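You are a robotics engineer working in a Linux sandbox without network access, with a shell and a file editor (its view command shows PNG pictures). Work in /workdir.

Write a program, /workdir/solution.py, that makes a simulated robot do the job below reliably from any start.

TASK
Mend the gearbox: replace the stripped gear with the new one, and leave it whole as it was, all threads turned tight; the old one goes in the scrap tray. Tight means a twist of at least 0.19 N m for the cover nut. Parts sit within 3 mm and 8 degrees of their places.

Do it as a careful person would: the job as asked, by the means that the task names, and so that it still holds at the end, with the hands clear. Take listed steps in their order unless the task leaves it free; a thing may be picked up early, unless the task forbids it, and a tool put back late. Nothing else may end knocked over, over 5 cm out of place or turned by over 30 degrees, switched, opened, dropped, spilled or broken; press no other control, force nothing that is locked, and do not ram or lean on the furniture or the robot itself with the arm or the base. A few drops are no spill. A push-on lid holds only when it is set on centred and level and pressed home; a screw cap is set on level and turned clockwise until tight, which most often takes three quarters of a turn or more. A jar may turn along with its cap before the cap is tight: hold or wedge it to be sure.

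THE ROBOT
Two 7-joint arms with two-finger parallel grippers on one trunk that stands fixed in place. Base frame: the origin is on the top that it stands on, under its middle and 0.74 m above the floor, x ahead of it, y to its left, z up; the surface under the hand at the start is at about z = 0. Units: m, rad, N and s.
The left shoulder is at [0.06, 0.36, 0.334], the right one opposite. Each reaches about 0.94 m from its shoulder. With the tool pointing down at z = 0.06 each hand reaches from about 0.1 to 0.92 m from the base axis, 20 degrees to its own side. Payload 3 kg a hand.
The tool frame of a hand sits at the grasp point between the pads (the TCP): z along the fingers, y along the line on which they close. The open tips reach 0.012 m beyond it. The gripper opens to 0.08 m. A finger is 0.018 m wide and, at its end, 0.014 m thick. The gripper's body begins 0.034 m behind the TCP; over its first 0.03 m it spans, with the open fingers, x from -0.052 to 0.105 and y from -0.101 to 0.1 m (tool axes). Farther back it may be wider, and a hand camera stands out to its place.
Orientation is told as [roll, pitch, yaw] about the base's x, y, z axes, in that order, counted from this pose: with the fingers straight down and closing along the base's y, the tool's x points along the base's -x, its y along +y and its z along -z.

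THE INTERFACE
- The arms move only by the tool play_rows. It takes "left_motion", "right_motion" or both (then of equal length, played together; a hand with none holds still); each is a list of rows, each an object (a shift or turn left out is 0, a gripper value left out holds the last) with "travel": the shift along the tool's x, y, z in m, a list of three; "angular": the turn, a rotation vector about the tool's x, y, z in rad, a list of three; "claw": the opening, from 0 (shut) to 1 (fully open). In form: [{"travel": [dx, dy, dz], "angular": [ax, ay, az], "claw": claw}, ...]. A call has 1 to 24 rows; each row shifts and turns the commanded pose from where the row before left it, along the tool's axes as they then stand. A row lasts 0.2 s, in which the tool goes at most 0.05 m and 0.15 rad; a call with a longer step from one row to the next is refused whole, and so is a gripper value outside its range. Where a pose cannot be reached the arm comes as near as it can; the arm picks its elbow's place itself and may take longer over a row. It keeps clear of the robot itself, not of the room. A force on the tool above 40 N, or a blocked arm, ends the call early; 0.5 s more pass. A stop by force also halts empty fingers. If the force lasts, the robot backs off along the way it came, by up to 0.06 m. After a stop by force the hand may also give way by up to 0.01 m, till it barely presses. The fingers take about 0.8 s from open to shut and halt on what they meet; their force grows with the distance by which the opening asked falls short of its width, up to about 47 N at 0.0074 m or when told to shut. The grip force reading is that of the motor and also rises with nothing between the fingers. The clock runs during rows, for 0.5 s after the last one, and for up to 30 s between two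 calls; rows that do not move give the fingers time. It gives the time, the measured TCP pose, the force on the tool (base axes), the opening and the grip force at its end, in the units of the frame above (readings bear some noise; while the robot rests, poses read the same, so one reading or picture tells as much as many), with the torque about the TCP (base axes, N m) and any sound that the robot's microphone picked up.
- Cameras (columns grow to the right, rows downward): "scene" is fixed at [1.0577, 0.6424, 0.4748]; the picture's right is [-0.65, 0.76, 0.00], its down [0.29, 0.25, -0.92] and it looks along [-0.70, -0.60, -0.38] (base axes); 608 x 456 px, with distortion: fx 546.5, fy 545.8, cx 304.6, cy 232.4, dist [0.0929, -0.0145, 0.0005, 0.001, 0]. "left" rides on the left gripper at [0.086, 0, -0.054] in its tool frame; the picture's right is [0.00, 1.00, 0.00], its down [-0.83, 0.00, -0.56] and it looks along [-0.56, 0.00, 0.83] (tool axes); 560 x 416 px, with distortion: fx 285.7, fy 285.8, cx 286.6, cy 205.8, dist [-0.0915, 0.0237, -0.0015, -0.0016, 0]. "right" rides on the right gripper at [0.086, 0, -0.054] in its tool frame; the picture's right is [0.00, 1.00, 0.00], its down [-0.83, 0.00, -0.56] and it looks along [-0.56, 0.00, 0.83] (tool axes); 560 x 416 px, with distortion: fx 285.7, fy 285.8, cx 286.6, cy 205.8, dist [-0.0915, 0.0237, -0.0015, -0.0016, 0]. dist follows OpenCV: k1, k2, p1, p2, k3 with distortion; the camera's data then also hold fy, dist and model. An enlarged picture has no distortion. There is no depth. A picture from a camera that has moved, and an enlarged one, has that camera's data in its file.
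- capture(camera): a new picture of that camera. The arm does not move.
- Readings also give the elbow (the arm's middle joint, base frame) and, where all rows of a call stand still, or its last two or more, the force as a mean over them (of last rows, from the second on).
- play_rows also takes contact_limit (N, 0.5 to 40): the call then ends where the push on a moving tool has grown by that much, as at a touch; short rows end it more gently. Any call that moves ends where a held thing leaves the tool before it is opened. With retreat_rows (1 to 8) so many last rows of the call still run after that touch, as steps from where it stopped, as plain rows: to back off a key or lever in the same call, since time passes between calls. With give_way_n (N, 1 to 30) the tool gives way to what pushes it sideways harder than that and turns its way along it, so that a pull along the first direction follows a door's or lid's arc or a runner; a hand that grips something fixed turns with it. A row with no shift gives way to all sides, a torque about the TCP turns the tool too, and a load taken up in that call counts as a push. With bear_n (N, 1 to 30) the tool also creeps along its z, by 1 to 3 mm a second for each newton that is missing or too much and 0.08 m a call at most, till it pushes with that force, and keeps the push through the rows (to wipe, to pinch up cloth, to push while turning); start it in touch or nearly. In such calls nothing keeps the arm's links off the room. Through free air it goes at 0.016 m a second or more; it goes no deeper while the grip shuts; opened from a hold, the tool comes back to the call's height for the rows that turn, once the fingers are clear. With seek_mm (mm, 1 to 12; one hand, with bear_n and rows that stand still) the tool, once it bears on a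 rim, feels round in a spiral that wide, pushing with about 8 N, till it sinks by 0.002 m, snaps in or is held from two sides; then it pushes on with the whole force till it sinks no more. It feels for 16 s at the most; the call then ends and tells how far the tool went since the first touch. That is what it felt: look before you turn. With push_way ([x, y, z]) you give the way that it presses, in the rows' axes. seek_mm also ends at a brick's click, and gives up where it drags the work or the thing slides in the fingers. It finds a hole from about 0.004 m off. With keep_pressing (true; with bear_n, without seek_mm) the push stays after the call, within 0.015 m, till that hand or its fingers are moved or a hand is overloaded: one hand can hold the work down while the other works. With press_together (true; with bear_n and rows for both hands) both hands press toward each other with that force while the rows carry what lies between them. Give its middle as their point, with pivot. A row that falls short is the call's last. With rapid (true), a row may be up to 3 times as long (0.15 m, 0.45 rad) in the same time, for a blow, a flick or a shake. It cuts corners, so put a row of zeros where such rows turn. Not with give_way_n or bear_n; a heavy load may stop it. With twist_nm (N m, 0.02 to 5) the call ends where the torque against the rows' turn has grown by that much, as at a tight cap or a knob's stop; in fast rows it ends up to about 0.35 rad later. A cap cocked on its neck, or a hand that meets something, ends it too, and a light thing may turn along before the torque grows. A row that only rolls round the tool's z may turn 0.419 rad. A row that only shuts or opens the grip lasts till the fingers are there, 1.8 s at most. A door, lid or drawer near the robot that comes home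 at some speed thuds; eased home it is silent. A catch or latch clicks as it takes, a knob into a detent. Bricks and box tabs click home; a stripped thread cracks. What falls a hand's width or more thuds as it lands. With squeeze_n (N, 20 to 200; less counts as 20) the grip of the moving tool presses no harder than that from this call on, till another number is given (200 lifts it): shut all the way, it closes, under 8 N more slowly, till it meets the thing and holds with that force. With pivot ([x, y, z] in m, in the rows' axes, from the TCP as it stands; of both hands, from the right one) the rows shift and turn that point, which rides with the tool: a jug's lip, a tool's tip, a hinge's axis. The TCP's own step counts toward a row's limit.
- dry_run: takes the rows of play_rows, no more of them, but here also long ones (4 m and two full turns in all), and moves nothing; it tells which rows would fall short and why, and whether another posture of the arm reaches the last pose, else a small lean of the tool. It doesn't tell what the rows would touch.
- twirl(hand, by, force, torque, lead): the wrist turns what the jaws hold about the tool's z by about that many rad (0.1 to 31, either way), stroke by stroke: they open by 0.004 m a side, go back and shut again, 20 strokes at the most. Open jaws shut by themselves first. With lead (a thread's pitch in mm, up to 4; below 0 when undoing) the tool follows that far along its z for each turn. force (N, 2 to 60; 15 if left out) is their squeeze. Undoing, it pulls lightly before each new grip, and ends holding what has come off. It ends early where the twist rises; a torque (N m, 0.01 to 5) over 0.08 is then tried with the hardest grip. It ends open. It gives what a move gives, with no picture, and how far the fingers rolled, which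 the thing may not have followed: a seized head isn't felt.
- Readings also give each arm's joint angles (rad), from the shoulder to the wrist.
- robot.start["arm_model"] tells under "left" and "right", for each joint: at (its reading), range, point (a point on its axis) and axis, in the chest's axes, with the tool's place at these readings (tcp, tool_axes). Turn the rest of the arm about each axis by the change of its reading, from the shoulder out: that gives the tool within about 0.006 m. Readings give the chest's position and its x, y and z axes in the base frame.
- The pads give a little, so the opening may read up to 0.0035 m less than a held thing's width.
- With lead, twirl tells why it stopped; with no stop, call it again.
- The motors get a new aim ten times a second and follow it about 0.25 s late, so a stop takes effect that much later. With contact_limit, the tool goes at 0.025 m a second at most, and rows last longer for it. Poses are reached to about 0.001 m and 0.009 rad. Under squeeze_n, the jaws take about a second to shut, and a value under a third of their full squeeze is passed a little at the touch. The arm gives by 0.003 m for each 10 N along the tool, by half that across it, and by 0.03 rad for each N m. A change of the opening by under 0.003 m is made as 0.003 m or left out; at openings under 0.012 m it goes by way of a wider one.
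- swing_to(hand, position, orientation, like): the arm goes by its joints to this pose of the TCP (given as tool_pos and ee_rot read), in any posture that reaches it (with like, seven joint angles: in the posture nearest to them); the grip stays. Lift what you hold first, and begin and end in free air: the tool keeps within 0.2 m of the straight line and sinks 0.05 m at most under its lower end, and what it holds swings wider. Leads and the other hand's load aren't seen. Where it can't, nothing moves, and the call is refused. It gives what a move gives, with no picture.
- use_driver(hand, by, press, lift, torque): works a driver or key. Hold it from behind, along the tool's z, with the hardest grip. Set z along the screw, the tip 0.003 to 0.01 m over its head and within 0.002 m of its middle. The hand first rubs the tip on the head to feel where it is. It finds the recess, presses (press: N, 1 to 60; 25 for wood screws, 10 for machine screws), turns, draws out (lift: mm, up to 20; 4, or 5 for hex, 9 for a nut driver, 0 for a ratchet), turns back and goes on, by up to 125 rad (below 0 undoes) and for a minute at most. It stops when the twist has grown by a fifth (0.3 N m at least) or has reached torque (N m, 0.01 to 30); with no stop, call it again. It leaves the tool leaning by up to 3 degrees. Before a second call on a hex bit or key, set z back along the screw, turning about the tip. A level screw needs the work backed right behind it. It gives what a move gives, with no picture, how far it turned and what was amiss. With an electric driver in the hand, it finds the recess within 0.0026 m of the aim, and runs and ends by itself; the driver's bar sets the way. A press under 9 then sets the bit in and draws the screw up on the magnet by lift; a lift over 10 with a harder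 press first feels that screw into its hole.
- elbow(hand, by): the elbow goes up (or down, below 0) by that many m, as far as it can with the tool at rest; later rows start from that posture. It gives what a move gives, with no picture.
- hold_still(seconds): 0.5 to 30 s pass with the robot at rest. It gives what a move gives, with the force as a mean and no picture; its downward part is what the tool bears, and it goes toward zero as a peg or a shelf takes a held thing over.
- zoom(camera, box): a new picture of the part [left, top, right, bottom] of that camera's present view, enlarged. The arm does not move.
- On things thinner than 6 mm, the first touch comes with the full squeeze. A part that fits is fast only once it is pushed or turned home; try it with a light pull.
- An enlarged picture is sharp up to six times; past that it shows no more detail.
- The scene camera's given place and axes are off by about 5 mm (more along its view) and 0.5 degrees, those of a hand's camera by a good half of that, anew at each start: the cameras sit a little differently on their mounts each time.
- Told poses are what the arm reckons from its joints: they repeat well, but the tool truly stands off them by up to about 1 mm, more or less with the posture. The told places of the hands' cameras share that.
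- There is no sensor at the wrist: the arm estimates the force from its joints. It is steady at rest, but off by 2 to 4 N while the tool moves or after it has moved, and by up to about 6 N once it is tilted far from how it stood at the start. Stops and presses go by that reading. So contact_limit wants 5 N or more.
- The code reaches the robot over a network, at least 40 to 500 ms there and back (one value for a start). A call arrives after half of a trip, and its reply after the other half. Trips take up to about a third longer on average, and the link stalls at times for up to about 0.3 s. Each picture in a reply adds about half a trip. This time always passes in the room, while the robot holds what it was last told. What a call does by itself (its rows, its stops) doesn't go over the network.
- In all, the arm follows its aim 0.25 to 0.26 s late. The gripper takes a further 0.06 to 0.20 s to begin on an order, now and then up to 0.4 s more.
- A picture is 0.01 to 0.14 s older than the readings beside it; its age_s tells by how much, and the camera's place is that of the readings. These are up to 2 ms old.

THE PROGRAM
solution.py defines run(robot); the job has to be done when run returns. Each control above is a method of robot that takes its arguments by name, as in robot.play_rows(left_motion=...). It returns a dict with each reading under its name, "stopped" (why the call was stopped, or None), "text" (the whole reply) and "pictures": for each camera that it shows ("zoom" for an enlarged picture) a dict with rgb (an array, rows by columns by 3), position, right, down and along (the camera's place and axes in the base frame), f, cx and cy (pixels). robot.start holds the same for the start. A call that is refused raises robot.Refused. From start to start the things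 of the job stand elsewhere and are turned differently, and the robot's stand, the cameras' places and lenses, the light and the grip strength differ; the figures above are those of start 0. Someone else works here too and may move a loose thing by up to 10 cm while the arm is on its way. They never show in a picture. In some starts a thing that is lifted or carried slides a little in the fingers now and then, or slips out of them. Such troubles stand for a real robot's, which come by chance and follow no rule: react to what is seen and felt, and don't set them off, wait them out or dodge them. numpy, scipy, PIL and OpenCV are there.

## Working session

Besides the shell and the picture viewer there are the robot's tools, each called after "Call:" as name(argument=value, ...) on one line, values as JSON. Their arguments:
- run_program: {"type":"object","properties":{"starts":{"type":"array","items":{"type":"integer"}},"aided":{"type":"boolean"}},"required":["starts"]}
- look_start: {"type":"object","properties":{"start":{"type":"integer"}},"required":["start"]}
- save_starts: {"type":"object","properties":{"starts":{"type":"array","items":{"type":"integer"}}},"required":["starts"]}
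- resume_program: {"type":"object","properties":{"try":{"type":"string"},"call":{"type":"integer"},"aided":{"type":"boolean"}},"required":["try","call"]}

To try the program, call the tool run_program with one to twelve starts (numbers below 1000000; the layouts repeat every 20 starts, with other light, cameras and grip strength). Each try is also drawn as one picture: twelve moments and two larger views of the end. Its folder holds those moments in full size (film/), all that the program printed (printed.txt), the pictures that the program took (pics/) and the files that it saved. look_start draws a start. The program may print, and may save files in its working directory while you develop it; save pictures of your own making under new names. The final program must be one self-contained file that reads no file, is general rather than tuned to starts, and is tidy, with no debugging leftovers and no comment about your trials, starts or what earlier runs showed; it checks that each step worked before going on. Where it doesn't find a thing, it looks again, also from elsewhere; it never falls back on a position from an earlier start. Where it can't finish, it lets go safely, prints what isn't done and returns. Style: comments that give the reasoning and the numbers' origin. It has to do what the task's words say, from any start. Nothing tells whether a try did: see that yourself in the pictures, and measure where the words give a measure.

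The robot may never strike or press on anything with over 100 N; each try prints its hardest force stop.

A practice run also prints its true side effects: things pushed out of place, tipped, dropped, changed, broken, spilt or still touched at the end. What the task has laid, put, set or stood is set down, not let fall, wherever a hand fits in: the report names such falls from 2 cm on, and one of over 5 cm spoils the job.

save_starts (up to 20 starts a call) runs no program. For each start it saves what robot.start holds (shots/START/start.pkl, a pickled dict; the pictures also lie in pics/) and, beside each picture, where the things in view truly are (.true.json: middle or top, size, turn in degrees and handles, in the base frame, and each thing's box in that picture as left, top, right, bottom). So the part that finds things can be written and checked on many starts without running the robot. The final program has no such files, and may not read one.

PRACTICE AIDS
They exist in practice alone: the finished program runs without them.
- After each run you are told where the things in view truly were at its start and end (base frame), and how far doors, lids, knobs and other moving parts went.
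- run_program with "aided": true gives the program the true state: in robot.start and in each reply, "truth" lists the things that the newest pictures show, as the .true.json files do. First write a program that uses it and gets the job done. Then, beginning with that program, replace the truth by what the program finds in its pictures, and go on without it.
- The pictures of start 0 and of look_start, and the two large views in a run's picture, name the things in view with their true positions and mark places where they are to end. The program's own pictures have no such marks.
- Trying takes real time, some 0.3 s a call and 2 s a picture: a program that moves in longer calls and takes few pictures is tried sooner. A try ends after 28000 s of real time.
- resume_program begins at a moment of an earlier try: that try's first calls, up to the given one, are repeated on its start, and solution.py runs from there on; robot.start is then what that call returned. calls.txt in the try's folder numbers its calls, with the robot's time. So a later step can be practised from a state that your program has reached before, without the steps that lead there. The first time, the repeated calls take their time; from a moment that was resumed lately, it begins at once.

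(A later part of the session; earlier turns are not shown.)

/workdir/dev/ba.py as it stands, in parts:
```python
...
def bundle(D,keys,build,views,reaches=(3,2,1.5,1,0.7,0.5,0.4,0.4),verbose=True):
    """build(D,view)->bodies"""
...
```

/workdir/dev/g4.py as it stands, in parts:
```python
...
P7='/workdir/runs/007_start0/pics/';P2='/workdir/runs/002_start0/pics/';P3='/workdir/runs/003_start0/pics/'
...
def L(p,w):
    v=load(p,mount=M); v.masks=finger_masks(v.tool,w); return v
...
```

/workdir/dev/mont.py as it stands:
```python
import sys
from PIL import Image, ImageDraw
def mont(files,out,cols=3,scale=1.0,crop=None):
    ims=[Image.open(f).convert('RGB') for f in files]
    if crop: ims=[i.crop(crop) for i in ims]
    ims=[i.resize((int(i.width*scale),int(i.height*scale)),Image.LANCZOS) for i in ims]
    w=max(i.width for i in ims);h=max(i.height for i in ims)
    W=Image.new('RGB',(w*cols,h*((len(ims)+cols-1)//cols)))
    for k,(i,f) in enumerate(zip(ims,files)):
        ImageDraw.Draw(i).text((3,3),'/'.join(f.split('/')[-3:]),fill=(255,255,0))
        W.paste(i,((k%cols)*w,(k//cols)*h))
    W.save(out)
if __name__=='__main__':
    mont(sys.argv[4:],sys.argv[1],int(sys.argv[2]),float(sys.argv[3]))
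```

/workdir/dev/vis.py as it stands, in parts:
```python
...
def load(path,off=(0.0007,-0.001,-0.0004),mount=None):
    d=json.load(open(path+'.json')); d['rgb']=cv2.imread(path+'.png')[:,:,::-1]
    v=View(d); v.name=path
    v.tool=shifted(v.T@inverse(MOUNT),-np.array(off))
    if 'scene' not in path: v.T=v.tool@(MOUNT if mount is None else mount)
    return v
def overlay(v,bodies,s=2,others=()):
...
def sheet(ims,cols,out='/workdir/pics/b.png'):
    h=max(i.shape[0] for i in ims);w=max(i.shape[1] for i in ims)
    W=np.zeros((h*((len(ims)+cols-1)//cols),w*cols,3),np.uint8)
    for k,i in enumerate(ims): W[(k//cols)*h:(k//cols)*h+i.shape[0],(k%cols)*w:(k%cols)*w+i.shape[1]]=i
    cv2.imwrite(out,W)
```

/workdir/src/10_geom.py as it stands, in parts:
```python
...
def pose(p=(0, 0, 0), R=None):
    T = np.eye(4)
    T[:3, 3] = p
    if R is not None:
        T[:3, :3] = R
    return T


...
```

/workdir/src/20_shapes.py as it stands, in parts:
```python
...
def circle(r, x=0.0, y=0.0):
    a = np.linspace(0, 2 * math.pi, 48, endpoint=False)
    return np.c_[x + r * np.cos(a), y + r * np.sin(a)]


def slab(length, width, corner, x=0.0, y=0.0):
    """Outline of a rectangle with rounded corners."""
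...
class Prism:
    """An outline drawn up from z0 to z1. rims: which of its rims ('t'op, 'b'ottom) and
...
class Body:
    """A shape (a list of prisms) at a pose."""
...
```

```bash
cd /workdir && cat dev/lib.py && cat dev/g2.py dev/g3.py | head -200
```

```text
import numpy as np, cv2, math, time
from scipy.spatial.transform import Rotation as Rot
R0 = np.diag([-1.0, 1.0, -1.0])
def rot_of(rpy): return Rot.from_euler('xyz', rpy).as_matrix() @ R0
def rpy_of(R): return Rot.from_matrix(R @ R0.T).as_euler('xyz')
class Arm:
    def __init__(s, robot, side='left'):
        s.r=robot; s.side=side; s.last=robot.start; s.sync()
    def sync(s):
        s.p=np.array(s.last[s.side+'_tool_pos'],float); s.R=rot_of(s.last[s.side+'_ee_rot'])
    def take(s,rep,tag=''):
        s.last=rep
        k=s.side
        print(tag,rep['clock'],*rep[k+'_tool_pos'],'|',*rep[k+'_ee_rot'],'| F',*rep[k+'_force'],'Tz',rep[k+'_wrist_torque'][2],'w',rep[k+'_gripper_width'],rep[k+'_gripper_force'],(rep['stopped'] or '')[:70],*[l for l in rep['text'].split('\n') if not l.startswith(('clock','left','right','chest','stopped'))])
        return rep
    def rows(s,p,R,step=0.04,astep=0.14,claw=None):
        d=np.array(p)-s.p; rv=Rot.from_matrix(s.R.T@R).as_rotvec()
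        n=max(1,int(math.ceil(max(np.linalg.norm(d)/step,np.linalg.norm(rv)/astep))))
        rows=[];Rc=s.R.copy()
        for i in range(n):
            row={'travel':(Rc.T@d/n).tolist(),'angular':(rv/n).tolist()}
            if claw is not None: row['claw']=claw
            rows.append(row); Rc=Rc@Rot.from_rotvec(rv/n).as_matrix()
        return rows
    def go(s,p,R=None,step=0.04,astep=0.14,claw=None,**kw):
        R=s.R if R is None else R
        rows=s.rows(p,R,step,astep,claw)
        for i in range(0,len(rows),24):
            rep=s.take(s.r.play_rows(**{s.side+'_motion':rows[i:i+24]},**kw),'go')
            if rep['stopped']: s.sync(); return rep
        s.p=np.array(p,float); s.R=R
        return rep
def save(pic,name):
    cv2.imwrite(name+'.png',pic['rgb'][:,:,::-1])
def truth(robot,cam='scene',names=None):
    r=robot.capture(camera=cam)
    t=r.get('truth')
    if isinstance(t,dict): t=t.get('things',t)
    for x in t:
        if x['name'] in ('duster','gearbox leaflet','gearbox kit board'): continue
        if names and x['name'] not in names: continue
        print('    ',x['name'],x.get('centre',x.get('top')),x.get('yaw'),x.get('tilt'),x.get('foot_top_z'),{k:v for k,v in x.items() if k not in ('name','centre','top','yaw','tilt','foot_top_z','box','size')})
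    return t
def extra(rep):
    keys=('clock','left_','right_','chest')
    print('   >>',[l for l in rep['text'].split('\n') if not l.startswith(keys)],[k for k in rep if not k.startswith(keys)])
def grip(a,claw,n=1,**kw):
    return a.take(a.r.play_rows(**{a.side+'_motion':[{'claw':claw}]*n},**kw),'grip')
def project(pic,P):
    d=np.array(P)-pic['position']
    x=d@pic['right']/(d@pic['along']); y=d@pic['down']/(d@pic['along'])
    if 'dist' in pic:
        k=pic['dist']; r2=x*x+y*y; g=1+k[0]*r2+k[1]*r2*r2
        x,y=x*g+2*k[2]*x*y+k[3]*(r2+2*x*x), y*g+k[2]*(r2+2*y*y)+2*k[3]*x*y
    return np.array([pic['cx']+pic['f']*x,pic['cy']+pic.get('fy',pic['f'])*y])
def szoom(robot,P,half=50):
    u,v=project(SC0,P)
    return robot.zoom(camera='scene',box=[int(u-half*4/3),int(v-half),int(u+half*4/3),int(v+half)])

SC0={'position': np.array([1.0577, 0.6424, 0.4748]), 'right': np.array([-0.6477,  0.7619,  0.    ]), 'down': np.array([ 0.2924,  0.2485, -0.9234]), 'along': np.array([-0.7036, -0.5981, -0.3838]), 'f': 546.5, 'cx': 304.6, 'cy': 232.4, 'fy': 545.8, 'dist': np.array([ 0.0929, -0.0145,  0.0005,  0.001 ,  0.    ])}
def hzoom(robot,box=(190,220,390,370),cam='left'):
    return robot.zoom(camera=cam,box=list(box))

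def roll(a,d,claw=None,**kw):
    n=int(math.ceil(abs(d)/0.4))
    rows=[{'angular':[0,0,d/n]} for _ in range(n)]
    if claw is not None: rows=[{'claw':claw}]+rows
    r=a.take(a.r.play_rows(left_motion=rows,**kw),'roll')
    a.R=a.R@Rot.from_rotvec([0,0,d]).as_matrix()
    if r['stopped']: a.sync()
    return r
def yawR(y): return rot_of([0,0,y])
MOUNT_P=np.array([0.086,0,-0.054]); MOUNT_R=np.array([[0,1,0],[-0.8267,0,-0.5627],[-0.5627,0,0.8267]])
def campic(a):
    p=np.array(a.last['left_tool_pos']);R=rot_of(a.last['left_ee_rot'])
    return {'position':p+R@MOUNT_P,'right':R@MOUNT_R[0],'down':R@MOUNT_R[1],'along':R@MOUNT_R[2],'f':285.7,'cx':286.6,'cy':205.8,'dist':[-0.0915, 0.0237, -0.0015, -0.0016, 0]}
def lookat(a,P,rad,tag=''):
    c=campic(a); u,v=project(c,P); h=max(35,285.7*rad/((np.array(P)-c['position'])@c['along']))
    box=[max(0,int(u-h*1.346)),max(0,int(v-h)),min(560,int(u+h*1.346)),min(416,int(v+h))]
    r=a.r.zoom(camera='left',box=box); print('zoom',tag,box)
    return r
def settle(a): return a.take(a.r.play_rows(left_motion=[{}]*2),'settle')
def fine(a,p,R=None,**kw):
    R=a.R if R is None else R
    a.go(p,R,**kw); settle(a); a.sync(); a.go(p,R); 
exec(open('/workdir/dev/ba.py').read())
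D=dict(cx=0,cy=0,cz=0,crx=0,cry=0,crz=0,Fx=590,Fy=113.7,Fz=11,Fa=0,
 bl=200,bw=100,bc=10,bz=6,dl=168,dw=60,dz0=42,dz1=47,pl=18,pw=42,px=73,pz=85,ll=16,lw=42,lx=73,sr=3,st=74,s1=9,s2=-27,shr=2.7,
 mx=43,ma=0,mz0=49,mz1=58,c1z=50,c2z=59.5,cr=5)
PIN=lambda D:cog(10,[(D['p0'],D['ph0']),(9.4,D['ph1']),(10.4,D['ph2']),(D['p3'],D['ph3'])])
D.update(p0=7.5,ph0=1.3,ph1=1.35,ph2=1.05,p3=11.6,ph3=0.4)
def frame(D):
    g=type('o',(),D)
    s=[Prism(slab(g.bl,g.bw,g.bc),0,g.bz,3),Prism(slab(g.dl,g.dw,1),g.dz0,g.dz1,3)]
    for k in (-1,1):
        s+=[Prism(slab(g.pl,g.pw,1,k*g.px),g.dz1,g.pz,3),Prism(slab(g.ll,g.lw,1,k*g.lx),g.bz,g.dz0,3,'bu'),Prism(circle(g.sr,k*g.st),g.pz,98,1.5,'u')]
    s+=[Prism(circle(g.shr,g.s1),g.c1z,86,1.5,'u'),Prism(circle(g.shr,g.s2),g.c2z,86,1.5,'u')]
    s+=[Prism(circle(g.cr,g.s1),g.dz1,g.c1z,1.5,'tu'),Prism(circle(g.cr,g.s2),g.dz1,g.c2z,1.5,'tu')]
    return s
blob=[Prism(circle(28,-27),58,68,rims=''),Prism(circle(11,-27),58,85,rims=''),Prism(circle(26,9),49,59,rims=''),Prism(circle(12,9),58,85,rims='')]
def build(D,v,c):
    if 'f' not in c: c['f']=frame(D); c['p']=[Prism(PIN(D),D['mz0'],D['mz1'],0.8,'t')]
    F=P6(D,'F'); return [Body(c['f'],F),Body(c['p'],F@pose([D['mx']*MM,0,0],about_z(math.radians(D['ma']))))]
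P='/workdir/runs/008_start0/pics/'
vs=[]
for n in '166_left 170_left 174_left 179_left 165_zoom 169_zoom 173_zoom 178_zoom 233_left 237_left 241_left 246_left 232_zoom 236_zoom 240_zoom 245_zoom'.split():
    v=load(P+n); v.masks=finger_masks(v.tool,80)+([Body(blob,pose([0.59,0.1137,0.011]))] if int(n[:3])<200 else []); vs.append(v)
if __name__=='__main__':
    cam='cx cy cz crx cry crz Fx Fy Fa'.split()
    bundle(D,cam+'dl dz0 dz1 pl pw px dw'.split(),build,vs,(3,3,2,2,1.5,1))
    best=max((match(vs,build({**D,'ma':a},None,{})[1]),a) for a in range(0,36,3)); print(best); D['ma']=best[1]
    bundle(D,cam+'bc bz dl dw dz0 dz1 pl pw px pz ll lw lx sr st s1 s2 shr mx ma mz1 c1z c2z cr p0 ph0 ph1 ph2 p3 ph3'.split(),build,vs,(1.5,1,1,0.7,0.5,0.4,0.4))
    json.dump(D,open('/workdir/dev/D1.json','w'))
    sheet([overlay(v,build(D,v,{}),1.2) for v in [vs[i] for i in (1,5,7,12,13,14)]],3)
exec(open('/workdir/dev/g2.py').read().split("if __name__")[0])
D=json.load(open('/workdir/dev/D1.json'))
D.update(Nx=621,Ny=221,Nz=0,Na=-67,Ox=563.3,Oy=113.7,Oz=70.5,Oa=0,w0=21.5,wh0=1.5,wh1=1.25,wh2=0.9,w3=25.6,wh3=0.45,wz=8,npz=18,nhr=7,nz=34,nbr=3.3,
 o0=23.5,oh0=1.5,oh1=1.25,oh2=0.9,o3=27.6,oh3=0.45,oz=8,ohr=10,ot=24.5,obr=3.3,Qx=400,Qy=259.3,Qz=0,Qa=0,ch=1.5,dc=1.0,Na2=0)
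def newgear(D):
    g=type('o',(),D)
    return [Prism(cog(24,[(g.w0,g.wh0),(23.4,g.wh1),(24.5,g.wh2),(g.w3,g.wh3)]),0,g.wz,1.0),Prism(PIN(D)@about_z(math.radians(g.Na2))[:2,:2].T,g.wz,g.npz,1.0,'t'),Prism(circle(g.nhr),g.npz,g.nz,1,'tu',[(circle(g.nbr),g.nz)])]
def outgear(D):
    g=type('o',(),D)
    return [Prism(cog(26,[(g.o0,g.oh0),(25.4,g.oh1),(26.5,g.oh2),(g.o3,g.oh3)]),0,g.oz,1.0),Prism(circle(g.ohr),g.oz,g.ot,1,'tu',[(circle(g.obr),g.ot)])]
def cham(l,w,c,x=0):
    return np.array([(l/2,w/2-c),(l/2-c,w/2),(c-l/2,w/2),(-l/2,w/2-c),(-l/2,c-w/2),(c-l/2,-w/2),(l/2-c,-w/2),(l/2,c-w/2)])+[x,0]
def frame(D):
    g=type('o',(),D)
    s=[Prism(slab(g.bl,g.bw,g.bc),0,g.bz,3),Prism(cham(g.dl,g.dw,g.dc),g.dz0,g.dz1,3)]
    for k in (-1,1):
        s+=[Prism(cham(g.pl,g.pw,g.ch,k*g.px),g.dz1,g.pz-g.ch,3,'tu'),Prism(cham(g.pl-2*g.ch,g.pw-2*g.ch,0.1,k*g.px),g.pz-g.ch,g.pz,3,'t'),Prism(cham(g.ll,g.lw,g.ch,k*g.lx),g.bz,g.dz0,3,'u'),Prism(circle(g.sr,k*g.st),g.pz,98,1.5,'u')]
    s+=[Prism(circle(g.shr,g.s1),g.c1z,86,1.5,'u'),Prism(circle(g.shr,g.s2),g.c2z,86,1.5,'u')]
    s+=[Prism(circle(g.cr,g.s1),g.dz1,g.c1z,1.5,'tu'),Prism(circle(g.cr,g.s2),g.dz1,g.c2z,1.5,'tu')]
    return s
def build(D,v,c):
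    if 'f' not in c: c['f']=frame(D); c['p']=[Prism(PIN(D),D['mz0'],D['mz1'],0.8,'t')]; c['n']=newgear(D); c['o']=outgear(D)
    F=P6(D,'F'); n=int(os.path.basename(v.name)[:3])
    out=[Body(c['f'],F),Body(c['p'],F@pose([D['mx']*MM,0,0],about_z(math.radians(D['ma'])))),Body(c['n'],P6(D,'N'))]
    out.append(Body(c['o'],P6(D,'O' if n<190 else 'Q')))
    return out
for v in vs:
    if len(v.masks)>1: v.masks[1]=Body(blob[2:],v.masks[1].T)
for n,w in (('251_zoom',32),('254_zoom',32),('200_zoom',40)):
    v=load(P+n); v.masks=finger_masks(v.tool,w); vs.append(v)
if __name__=='__main__':
  for v in vs: v.T=v.tool@mount_of(D)
  for key,idx,per in (('N',2,15),('O',3,13.85),('Q',3,13.85)):
    vv=[v for v in vs if key=='N' or (int(os.path.basename(v.name)[:3])<190)==(key=='O')]; best=[]
    for a in np.linspace(0,per,6)[:-1]:
        b=build({**D,key+'a':a},vv[0],{})[idx]; b.shape=b.shape[:1]+b.shape[-1:]; s=fit(vv,b,FLAT,1.5*MM); best.append((s,b.T))
    s,T=max(best,key=lambda x:x[0]); D[key+'x'],D[key+'y']=T[:2,3]/MM; D[key+'a']=math.degrees(heading(T)); print(key,s,T[:3,3],D[key+'a'])
  best=max((match(vs[-3:-1],build({**D,'Na2':a},vs[0],{})[2]),a) for a in range(0,36,2)); print(best); D['Na2']=best[1]
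  cam='cx cy cz crx cry crz Fx Fy Fa Nx Ny Na Ox Oy Oa Oz Qx Qy Qa'.split()
  bundle(D,cam+'wz oz npz Na2 mz1 mx ma dz0 dz1 dw'.split(),build,vs,(2,1.5,1,1,1,0.7,0.7,0.7))
  bundle(D,cam+'Na2 wz oz npz nhr nz nbr ohr ot obr w0 wh0 wh1 wh2 w3 wh3 o0 oh0 oh1 oh2 o3 oh3 ch bc bz dl dw dz0 dz1 pl pw px pz ll lw lx sr st s1 s2 shr mx ma mz1 c1z c2z cr p0 ph0 ph1 ph2 p3 ph3'.split(),build,vs,(1.5,1,1,0.7,0.5,0.4,0.4))
  json.dump(D,open('/workdir/dev/D2.json','w'))
  sheet([overlay(v,build(D,v,{}),1.2) for v in [vs[i] for i in (5,7,13,16,17,18)]],3)
```

View /workdir/pics/b.png

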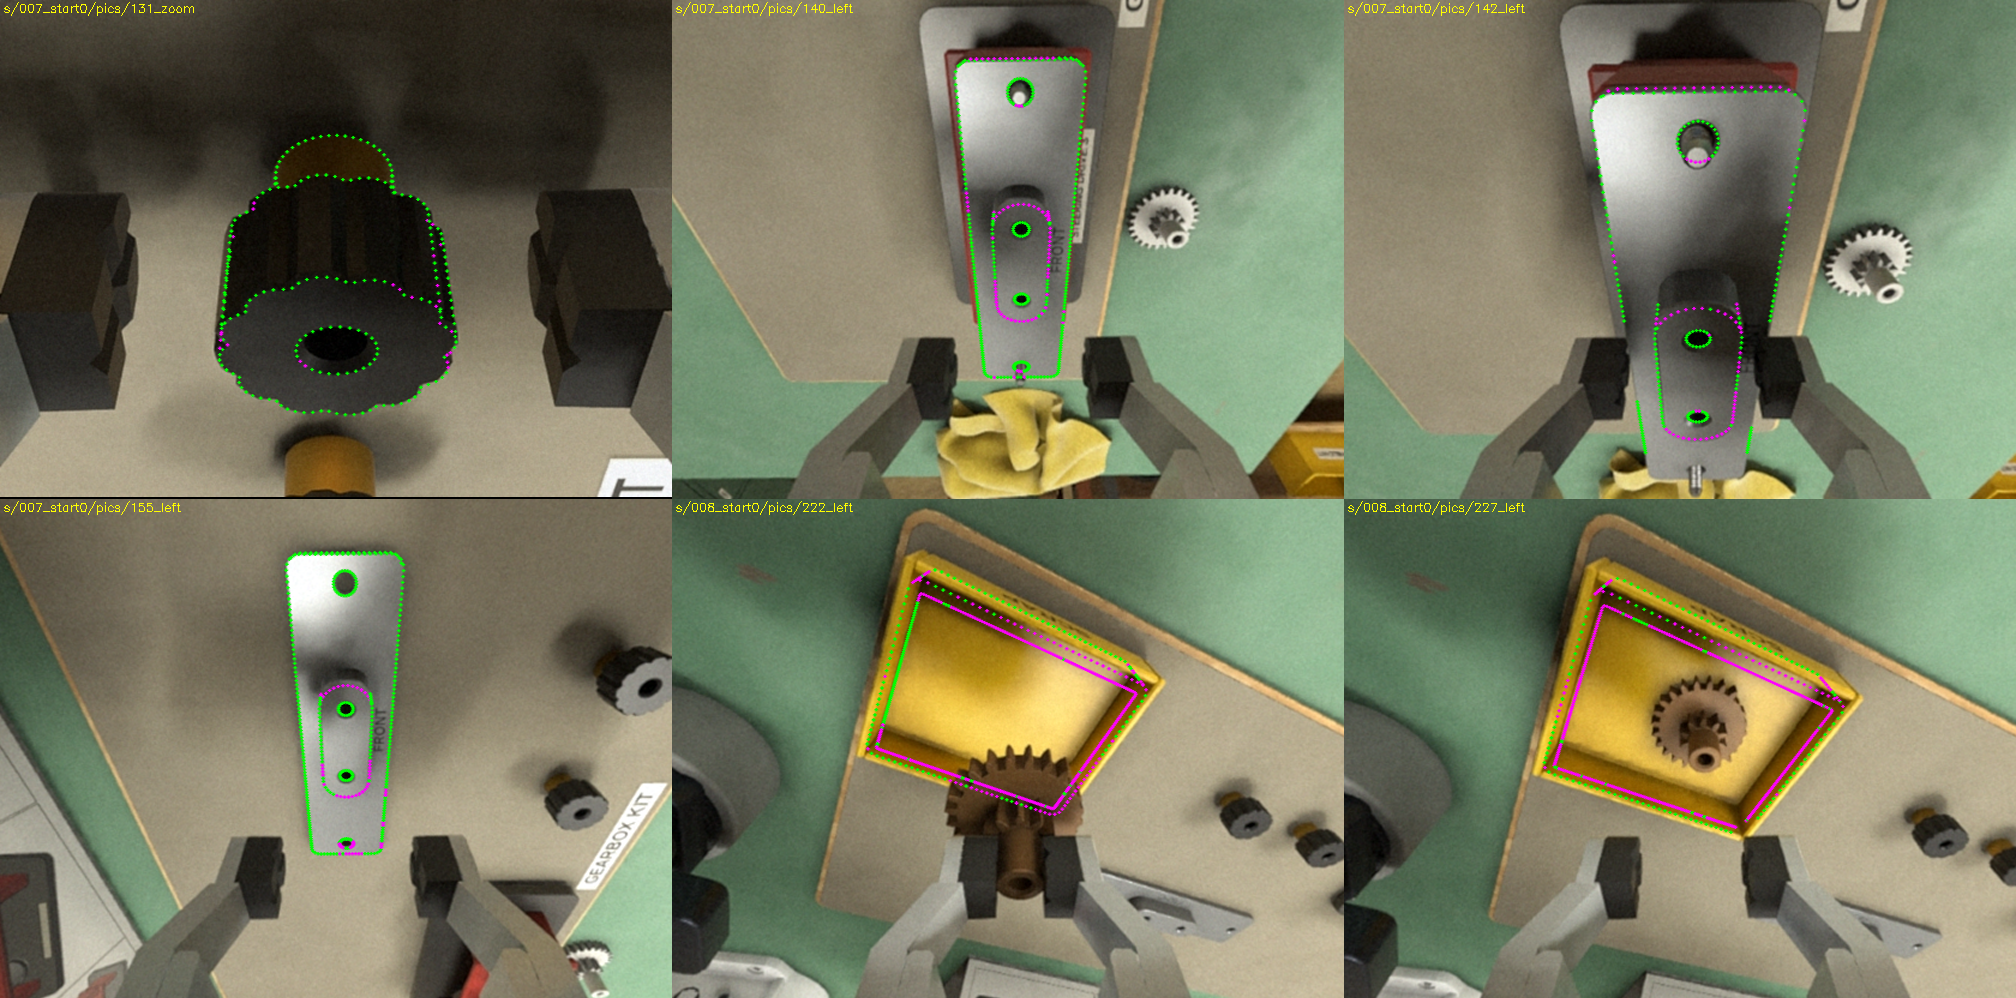

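View /workdir/start0/pics/000_scene.png

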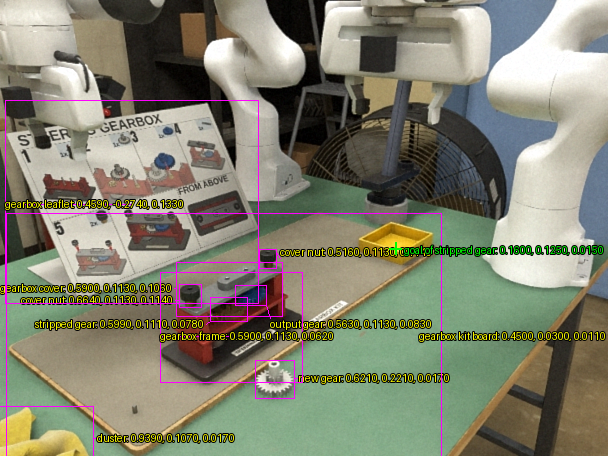

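View /workdir/start0/pics/000_left.png

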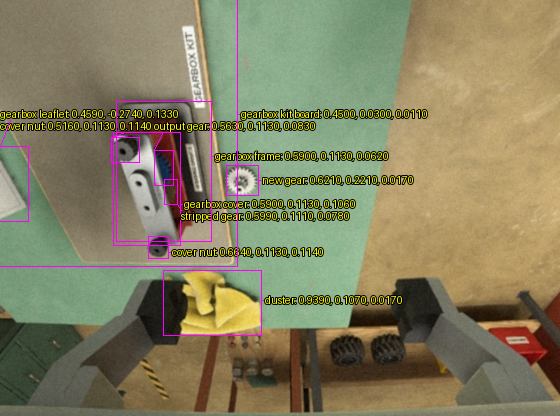

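```bash
cd /workdir && cat dev/e5.py dev/e6.py | head -90; python3 - <<'E'
import pickle,json,numpy as np
np.set_printoptions(precision=3,suppress=True,linewidth=200)
for n in range(20):
    s=pickle.load(open(f'shots/{n}/start.pkl','rb'))
    print(n,s['left_tool_pos'],s['left_ee_rot'],s['right_tool_pos'],s['right_ee_rot'],s['left_joint angles'][6],s['chest position'])
print(s['arm_model']['left'])
print(json.load(open('shots/0/pics/000_scene.true.json')))
E
ls runs/007_start0/pics/*.png | xargs -n1 basename | tr '\n' ' '; echo;  ls runs/008_start0/pics/*.png | xargs -n1 basename | tr '\n' ' '; echo; ls runs/002_start0/pics/*.png | xargs -n1 basename | tr '\n' ' '
```

```text
def nut_off(robot,a,xy,park):
    a.go([*xy,0.17],yawR(-1.5),claw=0.45)
    roll(a,2.0)
    a.go([*xy,0.121],step=0.02)
    S=1.5*np.pi
    for i in range(12):
        grip(a,0,squeeze_n=35)
        roll(a,-S)
        if i>=6:
            p=a.p.copy()
            r=a.go(p+[0,0,0.003])
            if r['left_tool_pos'][2]-p[2]>0.0024: break
            a.go(p)
        grip(a,0.42)
        a.go(a.p+[0,0,0.00075])
        roll(a,S)
    a.go(a.p+[0,0,0.02],step=0.01)
    truth(robot,names=['cover nut'])
    hzoom(robot)
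    dz=a.p[2]
    a.go([*park,0.16],yawR(0))
    a.go([*park,0.04])
    a.go([*park,0.025],step=0.002,contact_limit=5)
    grip(a,0.6)
    hzoom(robot)
    a.go([*park,0.08])
    robot.capture(camera='left')
    a.go([*park,0.17])
def run(robot):
    a=Arm(robot); b=Arm(robot,'right')
    b.go([0.45,-0.25,0.45])
    nut_off(robot,a,(0.516,0.1135),(0.40,0.12))
    nut_off(robot,a,(0.664,0.1135),(0.33,0.12))
    a.go([0.581,0.1135,0.17],yawR(0),claw=0.5)
    for i in range(3): a.take(robot.hold_still(seconds=0.5),'still')
    robot.capture(camera='left')
    a.go([0.581,0.1135,0.1155],step=0.02)
    robot.capture(camera='left')
    grip(a,0,squeeze_n=40)
    robot.capture(camera='left')
    a.go([0.581,0.1135,0.15],step=0.005)
    robot.capture(camera='left'); szoom(robot,[0.59,0.113,0.11],70)
    truth(robot)
    a.go([0.36,0.0,0.15]); a.go([0.36,0.0,0.04])
    a.go([0.36,0.0,0.02],step=0.002,contact_limit=5)
    grip(a,0.5)
    a.go([0.36,0.0,0.1]); robot.capture(camera='left')
    a.go([0.40,0.0,0.17])
    a.go([0.60,0.1135,0.16],claw=1); robot.capture(camera='left'); szoom(robot,[0.59,0.113,0.09],60)
    truth(robot)
def run(robot):
    a=Arm(robot)
    G=[0.585,0.1137,0.085]
    for y,pos in ((0,[0.62,0.1137,0.17]),(-1.57,[0.585,0.10,0.17]),(-3.14,[0.56,0.1137,0.17]),(-1.57,[0.585,0.15,0.135])):
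        a.go(pos,yawR(y)); settle(a); lookat(a,G,0.06,'open'); robot.capture(camera='left')
    a.go([0.563,0.1137,0.135],yawR(-1.57),claw=0.4)
    a.go([0.563,0.1137,0.135],yawR(0))
    fine(a,[0.563,0.1137,0.12])
    a.go([0.563,0.1137,0.093],step=0.01); settle(a)
    lookat(a,[0.563,0.1137,0.083],0.032,'out before')
    grip(a,0,squeeze_n=35)
    a.go([0.563,0.1137,0.14],step=0.008); settle(a)
    lookat(a,a.p-[0,0,0.01],0.032,'out held'); truth(robot,names=['output gear','stripped gear'])
    a.go([0.40,0.20,0.14]); a.go([0.40,0.26,0.04]); a.go([0.40,0.26,0.015],step=0.002,contact_limit=5)
    grip(a,0.5); a.go([0.42,0.26,0.08]); settle(a); lookat(a,[0.40,0.26,0.012],0.035,'out parked')
    a.go([0.42,0.26,0.14])
    a.go([0.5995,0.1137,0.14],claw=0.35)
    fine(a,[0.5995,0.1137,0.12]); lookat(a,[0.5995,0.1137,0.075],0.04,'old')
    a.go([0.5995,0.1137,0.0935],step=0.01); settle(a)
    grip(a,0,squeeze_n=35)
    a.go([0.5995,0.1137,0.15],step=0.008); settle(a)
    lookat(a,a.p-[0,0,0.018],0.035,'old held'); truth(robot,names=['output gear','stripped gear'])
    a.go([0.3,0.125,0.15])
    for y in (0,-0.8,-1.57,-2.4,0.8):
        rows=a.rows([0.16,0.125,0.047],yawR(y),step=0.1,astep=0.5)
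        print(y,robot.dry_run(left_motion=rows)['text'])
    a.go([0.16,0.125,0.12],yawR(-1.2)); robot.capture(camera='left'); print(a.last['left_joint angles'])
    a.go([0.16,0.125,0.06]); a.go([0.16,0.125,0.04],step=0.002,contact_limit=5);print(a.last['left_joint angles'])
    grip(a,0.4); a.go([0.16,0.125,0.14]); robot.capture(camera='left'); robot.capture(camera='scene')
    a.go([0.35,0.15,0.17])
    for y,pos in ((0,[0.62,0.1137,0.15]),(-1.57,[0.585,0.10,0.15]),(-1.57,[0.585,0.15,0.135]),(-3.14,[0.58,0.1137,0.15])):
        a.go(pos,yawR(y),claw=1); settle(a); lookat(a,G,0.05,'empty'); robot.capture(camera='left')
    a.go([0.621,0.221,0.15],yawR(-1.57),claw=0.4)
    fine(a,[0.621,0.221,0.08]); lookat(a,[0.621,0.221,0.015],0.035,'new')
    a.go([0.621,0.221,0.0325],step=0.01); settle(a); lookat(a,[0.621,0.221,0.015],0.035,'new')
    grip(a,0,squeeze_n=35)
    a.go([0.621,0.221,0.15]); settle(a); lookat(a,a.p-[0,0,0.018],0.035,'new held')
    fine(a,[0.5995,0.1137,0.145]); robot.capture(camera='left')
    a.go([0.5995,0.1137,0.085],step=0.003,contact_limit=6); truth(robot,names=['new gear','gearbox frame']); lookat(a,[0.61,0.1137,0.07],0.04,'new on')
0 [0.4805, 0.2952, 0.3553] [0.0, 0.0, 0.002] [0.6893, -0.1168, 0.2844] [0.0, 0.0, 0.002] 0.136 [-0.0001, 0.0, 0.334]
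1 [0.5296, 0.3272, 0.3388] [0.0, 0.0, 0.0] [0.5975, -0.1436, 0.2823] [0.0, 0.0, 0.0] 0.056 [-0.0, 0.0, 0.3341]
2 [0.5415, 0.3529, 0.2939] [0.0, -0.002, 0.0] [0.5332, -0.1511, 0.381] [0.0, 0.002, 0.0] 0.016 [-0.0001, -0.0002, 0.3339]
3 [0.5189, 0.3678, 0.358] [0.0, 0.0, 0.0] [0.6694, -0.1769, 0.3631] [0.0, 0.0, 0.0] -0.016 [0.0002, 0.0002, 0.3341]
4 [0.4406, 0.3336, 0.3689] [0.002, 0.0, -0.005] [0.537, -0.089, 0.3361] [0.0, 0.0, 0.0] 0.066 [-0.0001, -0.0001, 0.3341]
5 [0.4677, 0.276, 0.3776] [-0.002, 0.0, -0.002] [0.5421, -0.0566, 0.3718] [0.0, 0.0, 0.0] 0.173 [-0.0002, -0.0, 0.3341]
6 [0.4471, 0.3888, 0.3859] [0.0, 0.0, 0.0] [0.6596, -0.1346, 0.3238] [0.0, 0.0, 0.0] -0.063 [-0.0, 0.0, 0.3339]
7 [0.4652, 0.3369, 0.3186] [0.002, 0.0, -0.002] [0.6536, -0.1296, 0.2958] [0.0, 0.0, -0.002] 0.047 [0.0, -0.0, 0.3339]
8 [0.5043, 0.3122, 0.3425] [0.0, 0.0, 0.002] [0.5593, -0.0707, 0.3395] [0.0, 0.0, 0.0] 0.091 [-0.0, -0.0, 0.3339]
9 [0.4191, 0.351, 0.3865] [-0.002, 0.0, 0.002] [0.5112, -0.0575, 0.3752] [-0.002, 0.0, 0.0] 0.038 [0.0001, 0.0001, 0.3339]
10 [0.5988, 0.3569, 0.2992] [0.0, 0.0, 0.0] [0.5291, -0.1613, 0.385] [0.0, 0.0, 0.0] 0.005 [-0.0, 0.0, 0.334]
11 [0.521, 0.4208, 0.2897] [0.0, 0.0, 0.0] [0.6601, -0.1279, 0.2941] [-0.002, 0.002, 0.0] -0.133 [-0.0001, -0.0, 0.3339]
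12 [0.4697, 0.3166, 0.3513] [0.0, 0.0, 0.0] [0.6861, -0.1249, 0.3458] [0.0, 0.0, 0.0] 0.098 [0.0001, 0.0, 0.3341]
13 [0.5737, 0.3498, 0.3842] [0.0, -0.002, -0.002] [0.4808, -0.0621, 0.3771] [0.0, 0.002, 0.0] 0.019 [0.0002, -0.0002, 0.334]
14 [0.5448, 0.3938, 0.2927] [0.0, 0.0, 0.0] [0.5515, -0.0894, 0.3293] [0.0, 0.0, 0.0] -0.066 [-0.0002, 0.0001, 0.3341]
15 [0.4719, 0.304, 0.3313] [0.0, 0.0, 0.0] [0.5527, -0.0891, 0.292] [0.0, 0.0, 0.0] 0.12 [-0.0001, 0.0002, 0.3341]
16 [0.4615, 0.3384, 0.3289] [0.0, 0.002, 0.0] [0.549, -0.1432, 0.3535] [0.0, 0.0, 0.0] 0.047 [-0.0001, 0.0001, 0.334]
17 [0.4517, 0.3103, 0.3526] [-0.002, 0.002, 0.0] [0.5853, -0.0894, 0.3228] [0.0, 0.0, 0.0] 0.117 [0.0001, -0.0, 0.3339]
18 [0.4569, 0.3005, 0.3586] [0.0, 0.0, 0.0] [0.5535, -0.1034, 0.3604] [0.0, 0.002, 0.0] 0.133 [0.0002, -0.0001, 0.334]
19 [0.478, 0.3165, 0.3655] [0.0, 0.0, 0.0] [0.6679, -0.1373, 0.3794] [0.0, 0.0, 0.0] 0.096 [-0.0001, 0.0001, 0.3342]
{'at': [0.08378, -0.41277, 0.0178, 2.411, 0.00803, 1.14424, 0.09617], 'range': [[-2.86234, 2.86234], [-1.72788, 1.72788], [-2.86234, 2.86234], [0.10472, 3.03687], [-2.86234, 2.86234], [-0.57596, 3.12414], [-3.64774, 2.07694]], 'point': [[0.06, 0.36, 0.0], [0.06, 0.36, 0.0], [-0.0663, 0.3706, 0.2895], [0.0088, 0.3628, 0.3226], [0.3906, 0.3251, 0.2385], [0.3906, 0.3251, 0.2385], [0.4781, 0.3166, 0.1315]], 'axis': [[0.0, 0.0, -1.0], [0.0836, 0.9965, 0.0], [0.3998, -0.0336, -0.916], [0.0998, 0.995, 0.0071], [-0.9058, 0.0879, 0.4144], [0.0966, 0.9953, -0.0001], [0.0007, 0.0, 1.0]], 'slides': [False, False, False, False, False, False, False], 'tcp': [0.4781, 0.3166, 0.0315], 'tool_axes': [[-1.0, 0.0006, 0.0007], [0.0006, 1.0, 0.0], [-0.0007, 0.0, -1.0]]}
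{'time_s': 0.0, 'things': [{'name': 'new gear', 'centre': [0.621, 0.221, 0.017], 'size': [0.051, 0.051, 0.034], 'yaw': -67.0, 'tilt': 0, 'foot_top_z': [0.0, 0.034], 'box': [255, 360, 294, 398]}, {'name': 'output gear', 'centre': [0.563, 0.113, 0.083], 'size': [0.055, 0.055, 0.025], 'yaw': -180.0, 'tilt': 0, 'foot_top_z': [0.071, 0.095], 'box': [235, 285, 266, 305]}, {'name': 'gearbox cover', 'centre': [0.59, 0.113, 0.106], 'size': [0.168, 0.044, 0.019], 'yaw': -180.0, 'tilt': 0, 'foot_top_z': [0.096, 0.115], 'box': [176, 262, 282, 316]}, {'name': 'cover nut', 'centre': [0.664, 0.113, 0.114], 'size': [0.025, 0.025, 0.024], 'yaw': -180.0, 'tilt': 0, 'foot_top_z': [0.102, 0.126], 'box': [179, 284, 201, 307]}, {'name': 'cover nut', 'centre': [0.516, 0.113, 0.114], 'size': [0.025, 0.025, 0.024], 'yaw': -180.0, 'tilt': 0, 'foot_top_z': [0.102, 0.126], 'box': [259, 249, 276, 268]}, {'name': 'stripped gear', 'centre': [0.599, 0.111, 0.078], 'size': [0.051, 0.047, 0.034], 'yaw': -180.0, 'tilt': 0, 'foot_top_z': [0.061, 0.095], 'box': [210, 297, 247, 321]}, {'name': 'scrap tray', 'top': [0.16, 0.125, 0.015], 'size': [0.108, 0.088], 'yaw': -180.0}, {'name': 'gearbox leaflet', 'centre': [0.459, -0.274, 0.133], 'size': [0.42, 0.193, 0.265], 'yaw': 179.0, 'tilt': 0, 'foot_top_z': [0.0, 0.265], 'box': [5, 100, 258, 303]}, {'name': 'gearbox frame', 'centre': [0.59, 0.113, 0.062], 'size': [0.2, 0.1, 0.101], 'yaw': -180.0, 'tilt': 0, 'foot_top_z': [0.011, 0.112], 'box': [160, 272, 302, 382]}, {'name': 'gearbox kit board', 'centre': [0.45, 0.03, 0.011], 'size': [0.72, 0.32, 0.021], 'yaw': -180.0, 'tilt': 0, 'foot_top_z': [0.0, 0.021], 'box': [6, 213, 441, 459]}, {'name': 'duster', 'centre': [0.939, 0.107, 0.017], 'corners': [[0.855, 0.033, 0.017], [0.982, 0.004, 0.003], [1.026, 0.23, 0.005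], [0.846, 0.163, 0.011]], 'top_z': 0.057, 'own_corners': [[0.971, 0.078, 0.001], [0.849, 0.043, 0.004], [0.849, 0.072, 0.001], [0.983, 0.212, 0.002]], 'lies_open': 0.33, 'box': [-15, 406, 93, 472]}]}
000_left.png 000_right.png 000_scene.png 060_scene.png 061_zoom.png 067_zoom.png 069_left.png 125_scene.png 126_zoom.png 131_zoom.png 133_left.png 140_left.png 142_left.png 144_left.png 147_left.png 148_zoom.png 149_scene.png 155_left.png 159_left.png 160_zoom.png 161_scene.png 
162_scene.png 165_zoom.png 166_left.png 169_zoom.png 170_left.png 173_zoom.png 174_left.png 178_zoom.png 179_left.png 187_zoom.png 192_zoom.png 193_scene.png 200_zoom.png 207_zoom.png 213_zoom.png 214_scene.png 222_left.png 227_left.png 228_scene.png 232_zoom.png 233_left.png 236_zoom.png 237_left.png 240_zoom.png 241_left.png 245_zoom.png 246_left.png 251_zoom.png 254_zoom.png 258_zoom.png 263_left.png 265_scene.png 266_zoom.png 
000_left.png 000_right.png 000_scene.png 001_zoom.png 002_zoom.png 004_zoom.png 007_left.png 009_left.png 011_left.png 012_zoom.png 015_left.png 018_left.png 
```

```bash
cd /workdir && python3 dev/mont.py pics/a.png 3 1.15 runs/007_start0/pics/{142_left,147_left,148_zoom,067_zoom}.png runs/008_start0/pics/{169_zoom,192_zoom,258_zoom,266_zoom}.png runs/002_start0/pics/012_zoom.png
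```

```text
(no output)
```

View /workdir/pics/a.png

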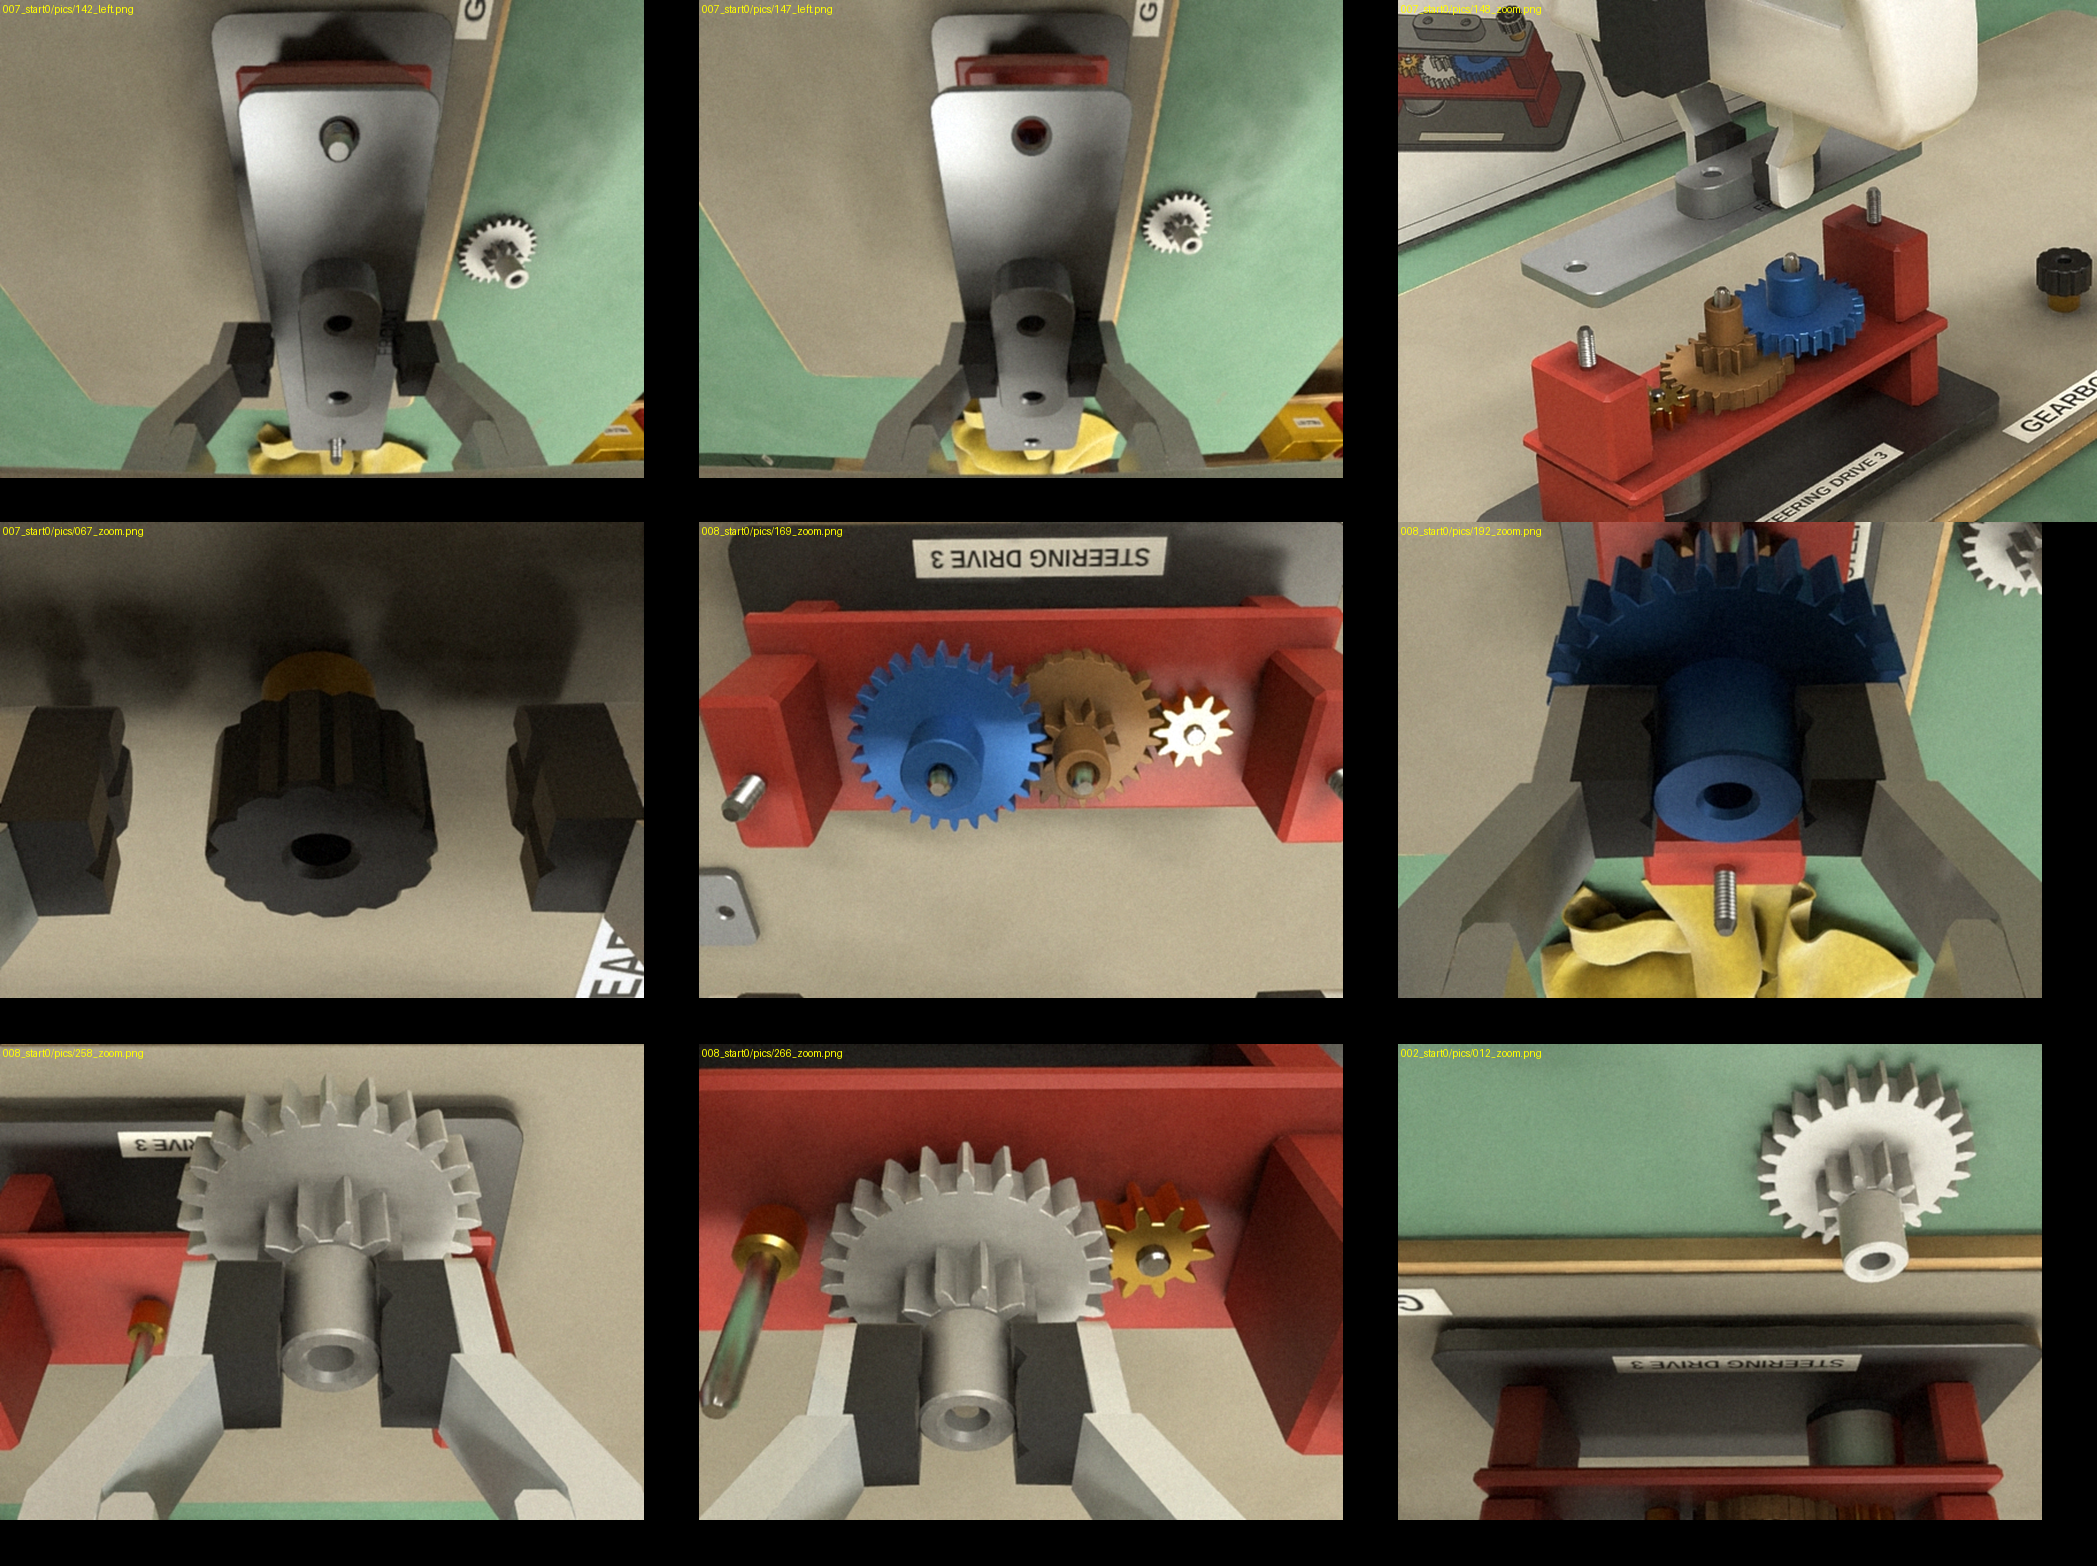

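```bash
cd /workdir && cat > dev/g5.py <<'E'
exec(open("/workdir/dev/g4.py").read().rsplit("if __name__",1)[0])
D=json.load(open('/workdir/dev/D3.json'))
def cover(D):
    g=type('o',(),D)
    return [Prism(slab(g.cl,g.cw,g.cc),0,g.cz1,2,'tb',[(circle(g.h1,74),g.cz1),(circle(g.h1,-74),g.cz1)]),Prism(slab(g.bol,g.bow,g.boc,g.box),g.cz1,g.boz,2,'tu',[(circle(g.h2,9.4),g.h2z),(circle(g.h2,-27),g.h2z)])]
D.update(bol=58,bow=22,boc=9,box=-9,boz=19,cz1=5.5,h2z=18)
cv=[L(P7+'140_left',40),L(P7+'142_left',40),L(P7+'155_left',40)]+[L(P2+n,80) for n in '007_left 009_left 011_left 015_left 018_left'.split()]
D.update(Gx=590,Gy=113.7,Gz=96,Ga=0)
blobs=[Prism(circle(12.5,74),6,30,rims=''),Prism(circle(12.5,-74),6,30,rims='')]
for v in cv[3:]: v.masks.append(Body(blobs,pose([0.59,0.1137,0.096])))
bc=lambda D,v,c:[Body(cover(D),P6(D,'G' if '002_' in v.name else 'C' if ('140' in v.name or '142' in v.name) else 'E'))]
bundle(D,'Cx Cy Ca Ex Ey Ea Gx Gy Ga cl cw cc cz1 bol bow boc box boz h1 h2 h2z'.split(),bc,cv,(1.5,1,1,0.7,0.5,0.4,0.4),False)
tv=[L(P+'222_left',14),L(P+'227_left',32)]
def tray(D): return [Prism(slab(D['tl'],D['tw'],D['tc']),0,D['tz'],3,'tbu',[(slab(D['tl']-2*D['tt'],D['tw']-2*D['tt'],1),D['tz'])])]
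bt=lambda D,v,c:[Body(tray(D),P6(D,'T'))]
D.update(Tx=160,Ty=125,Tz=11,Ta=0,tl=116,tw=96,tz=24,tt=4,tc=2)
bundle(D,'Tx Ty Ta tl tw tz tt'.split(),bt,tv,(4,3,2,1.5,1,1,0.7,0.5),False)
json.dump(D,open('/workdir/dev/D4.json','w'))
sheet([overlay(v,bc(D,v,{}),1.2) for v in [cv[i] for i in (0,1,4,5)]]+[overlay(v,bt(D,v,{}),1.2) for v in tv[:2]],3)
E
python3 dev/g5.py
```

```text
/workdir/src/40_vision.py:113: RuntimeWarning: Mean of empty slice.
  reach = min(max(reach * view.scale(points.mean(0)), 1.5), 30)
numpy/_core/_methods.py:136: RuntimeWarning: invalid value encountered in divide
  ret = um.true_divide(
Traceback (most recent call last):
  File "/workdir/dev/g5.py", line 12, in <module>
    bundle(D,'Cx Cy Ca Ex Ey Ea Gx Gy Ga cl cw cc cz1 bol bow boc box boz h1 h2 h2z'.split(),bc,cv,(1.5,1,1,0.7,0.5,0.4,0.4),False)
    ~~~~~~^^^^^^^^^^^^^^^^^^^^^^^^^^^^^^^^^^^^^^^^^^^^^^^^^^^^^^^^^^^^^^^^^^^^^^^^^^^^^^^^^^^^^^^^^^^^^^^^^^^^^^^^^^^^^^^^^^^^^^^^^
  File "<string>", line 26, in bundle
  File "/workdir/src/40_vision.py", line 114, in edge_gaps
    gap, clear = view.nearest_edges(px, normals, reach)
                 ~~~~~~~~~~~~~~~~~~^^^^^^^^^^^^^^^^^^^^
  File "/workdir/src/40_vision.py", line 75, in nearest_edges
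    steps = np.arange(-math.ceil(reach) - 2, math.ceil(reach) + 2.1, 0.5)
                       ~~~~~~~~~^^^^^^^
ValueError: cannot convert float NaN to integer
```

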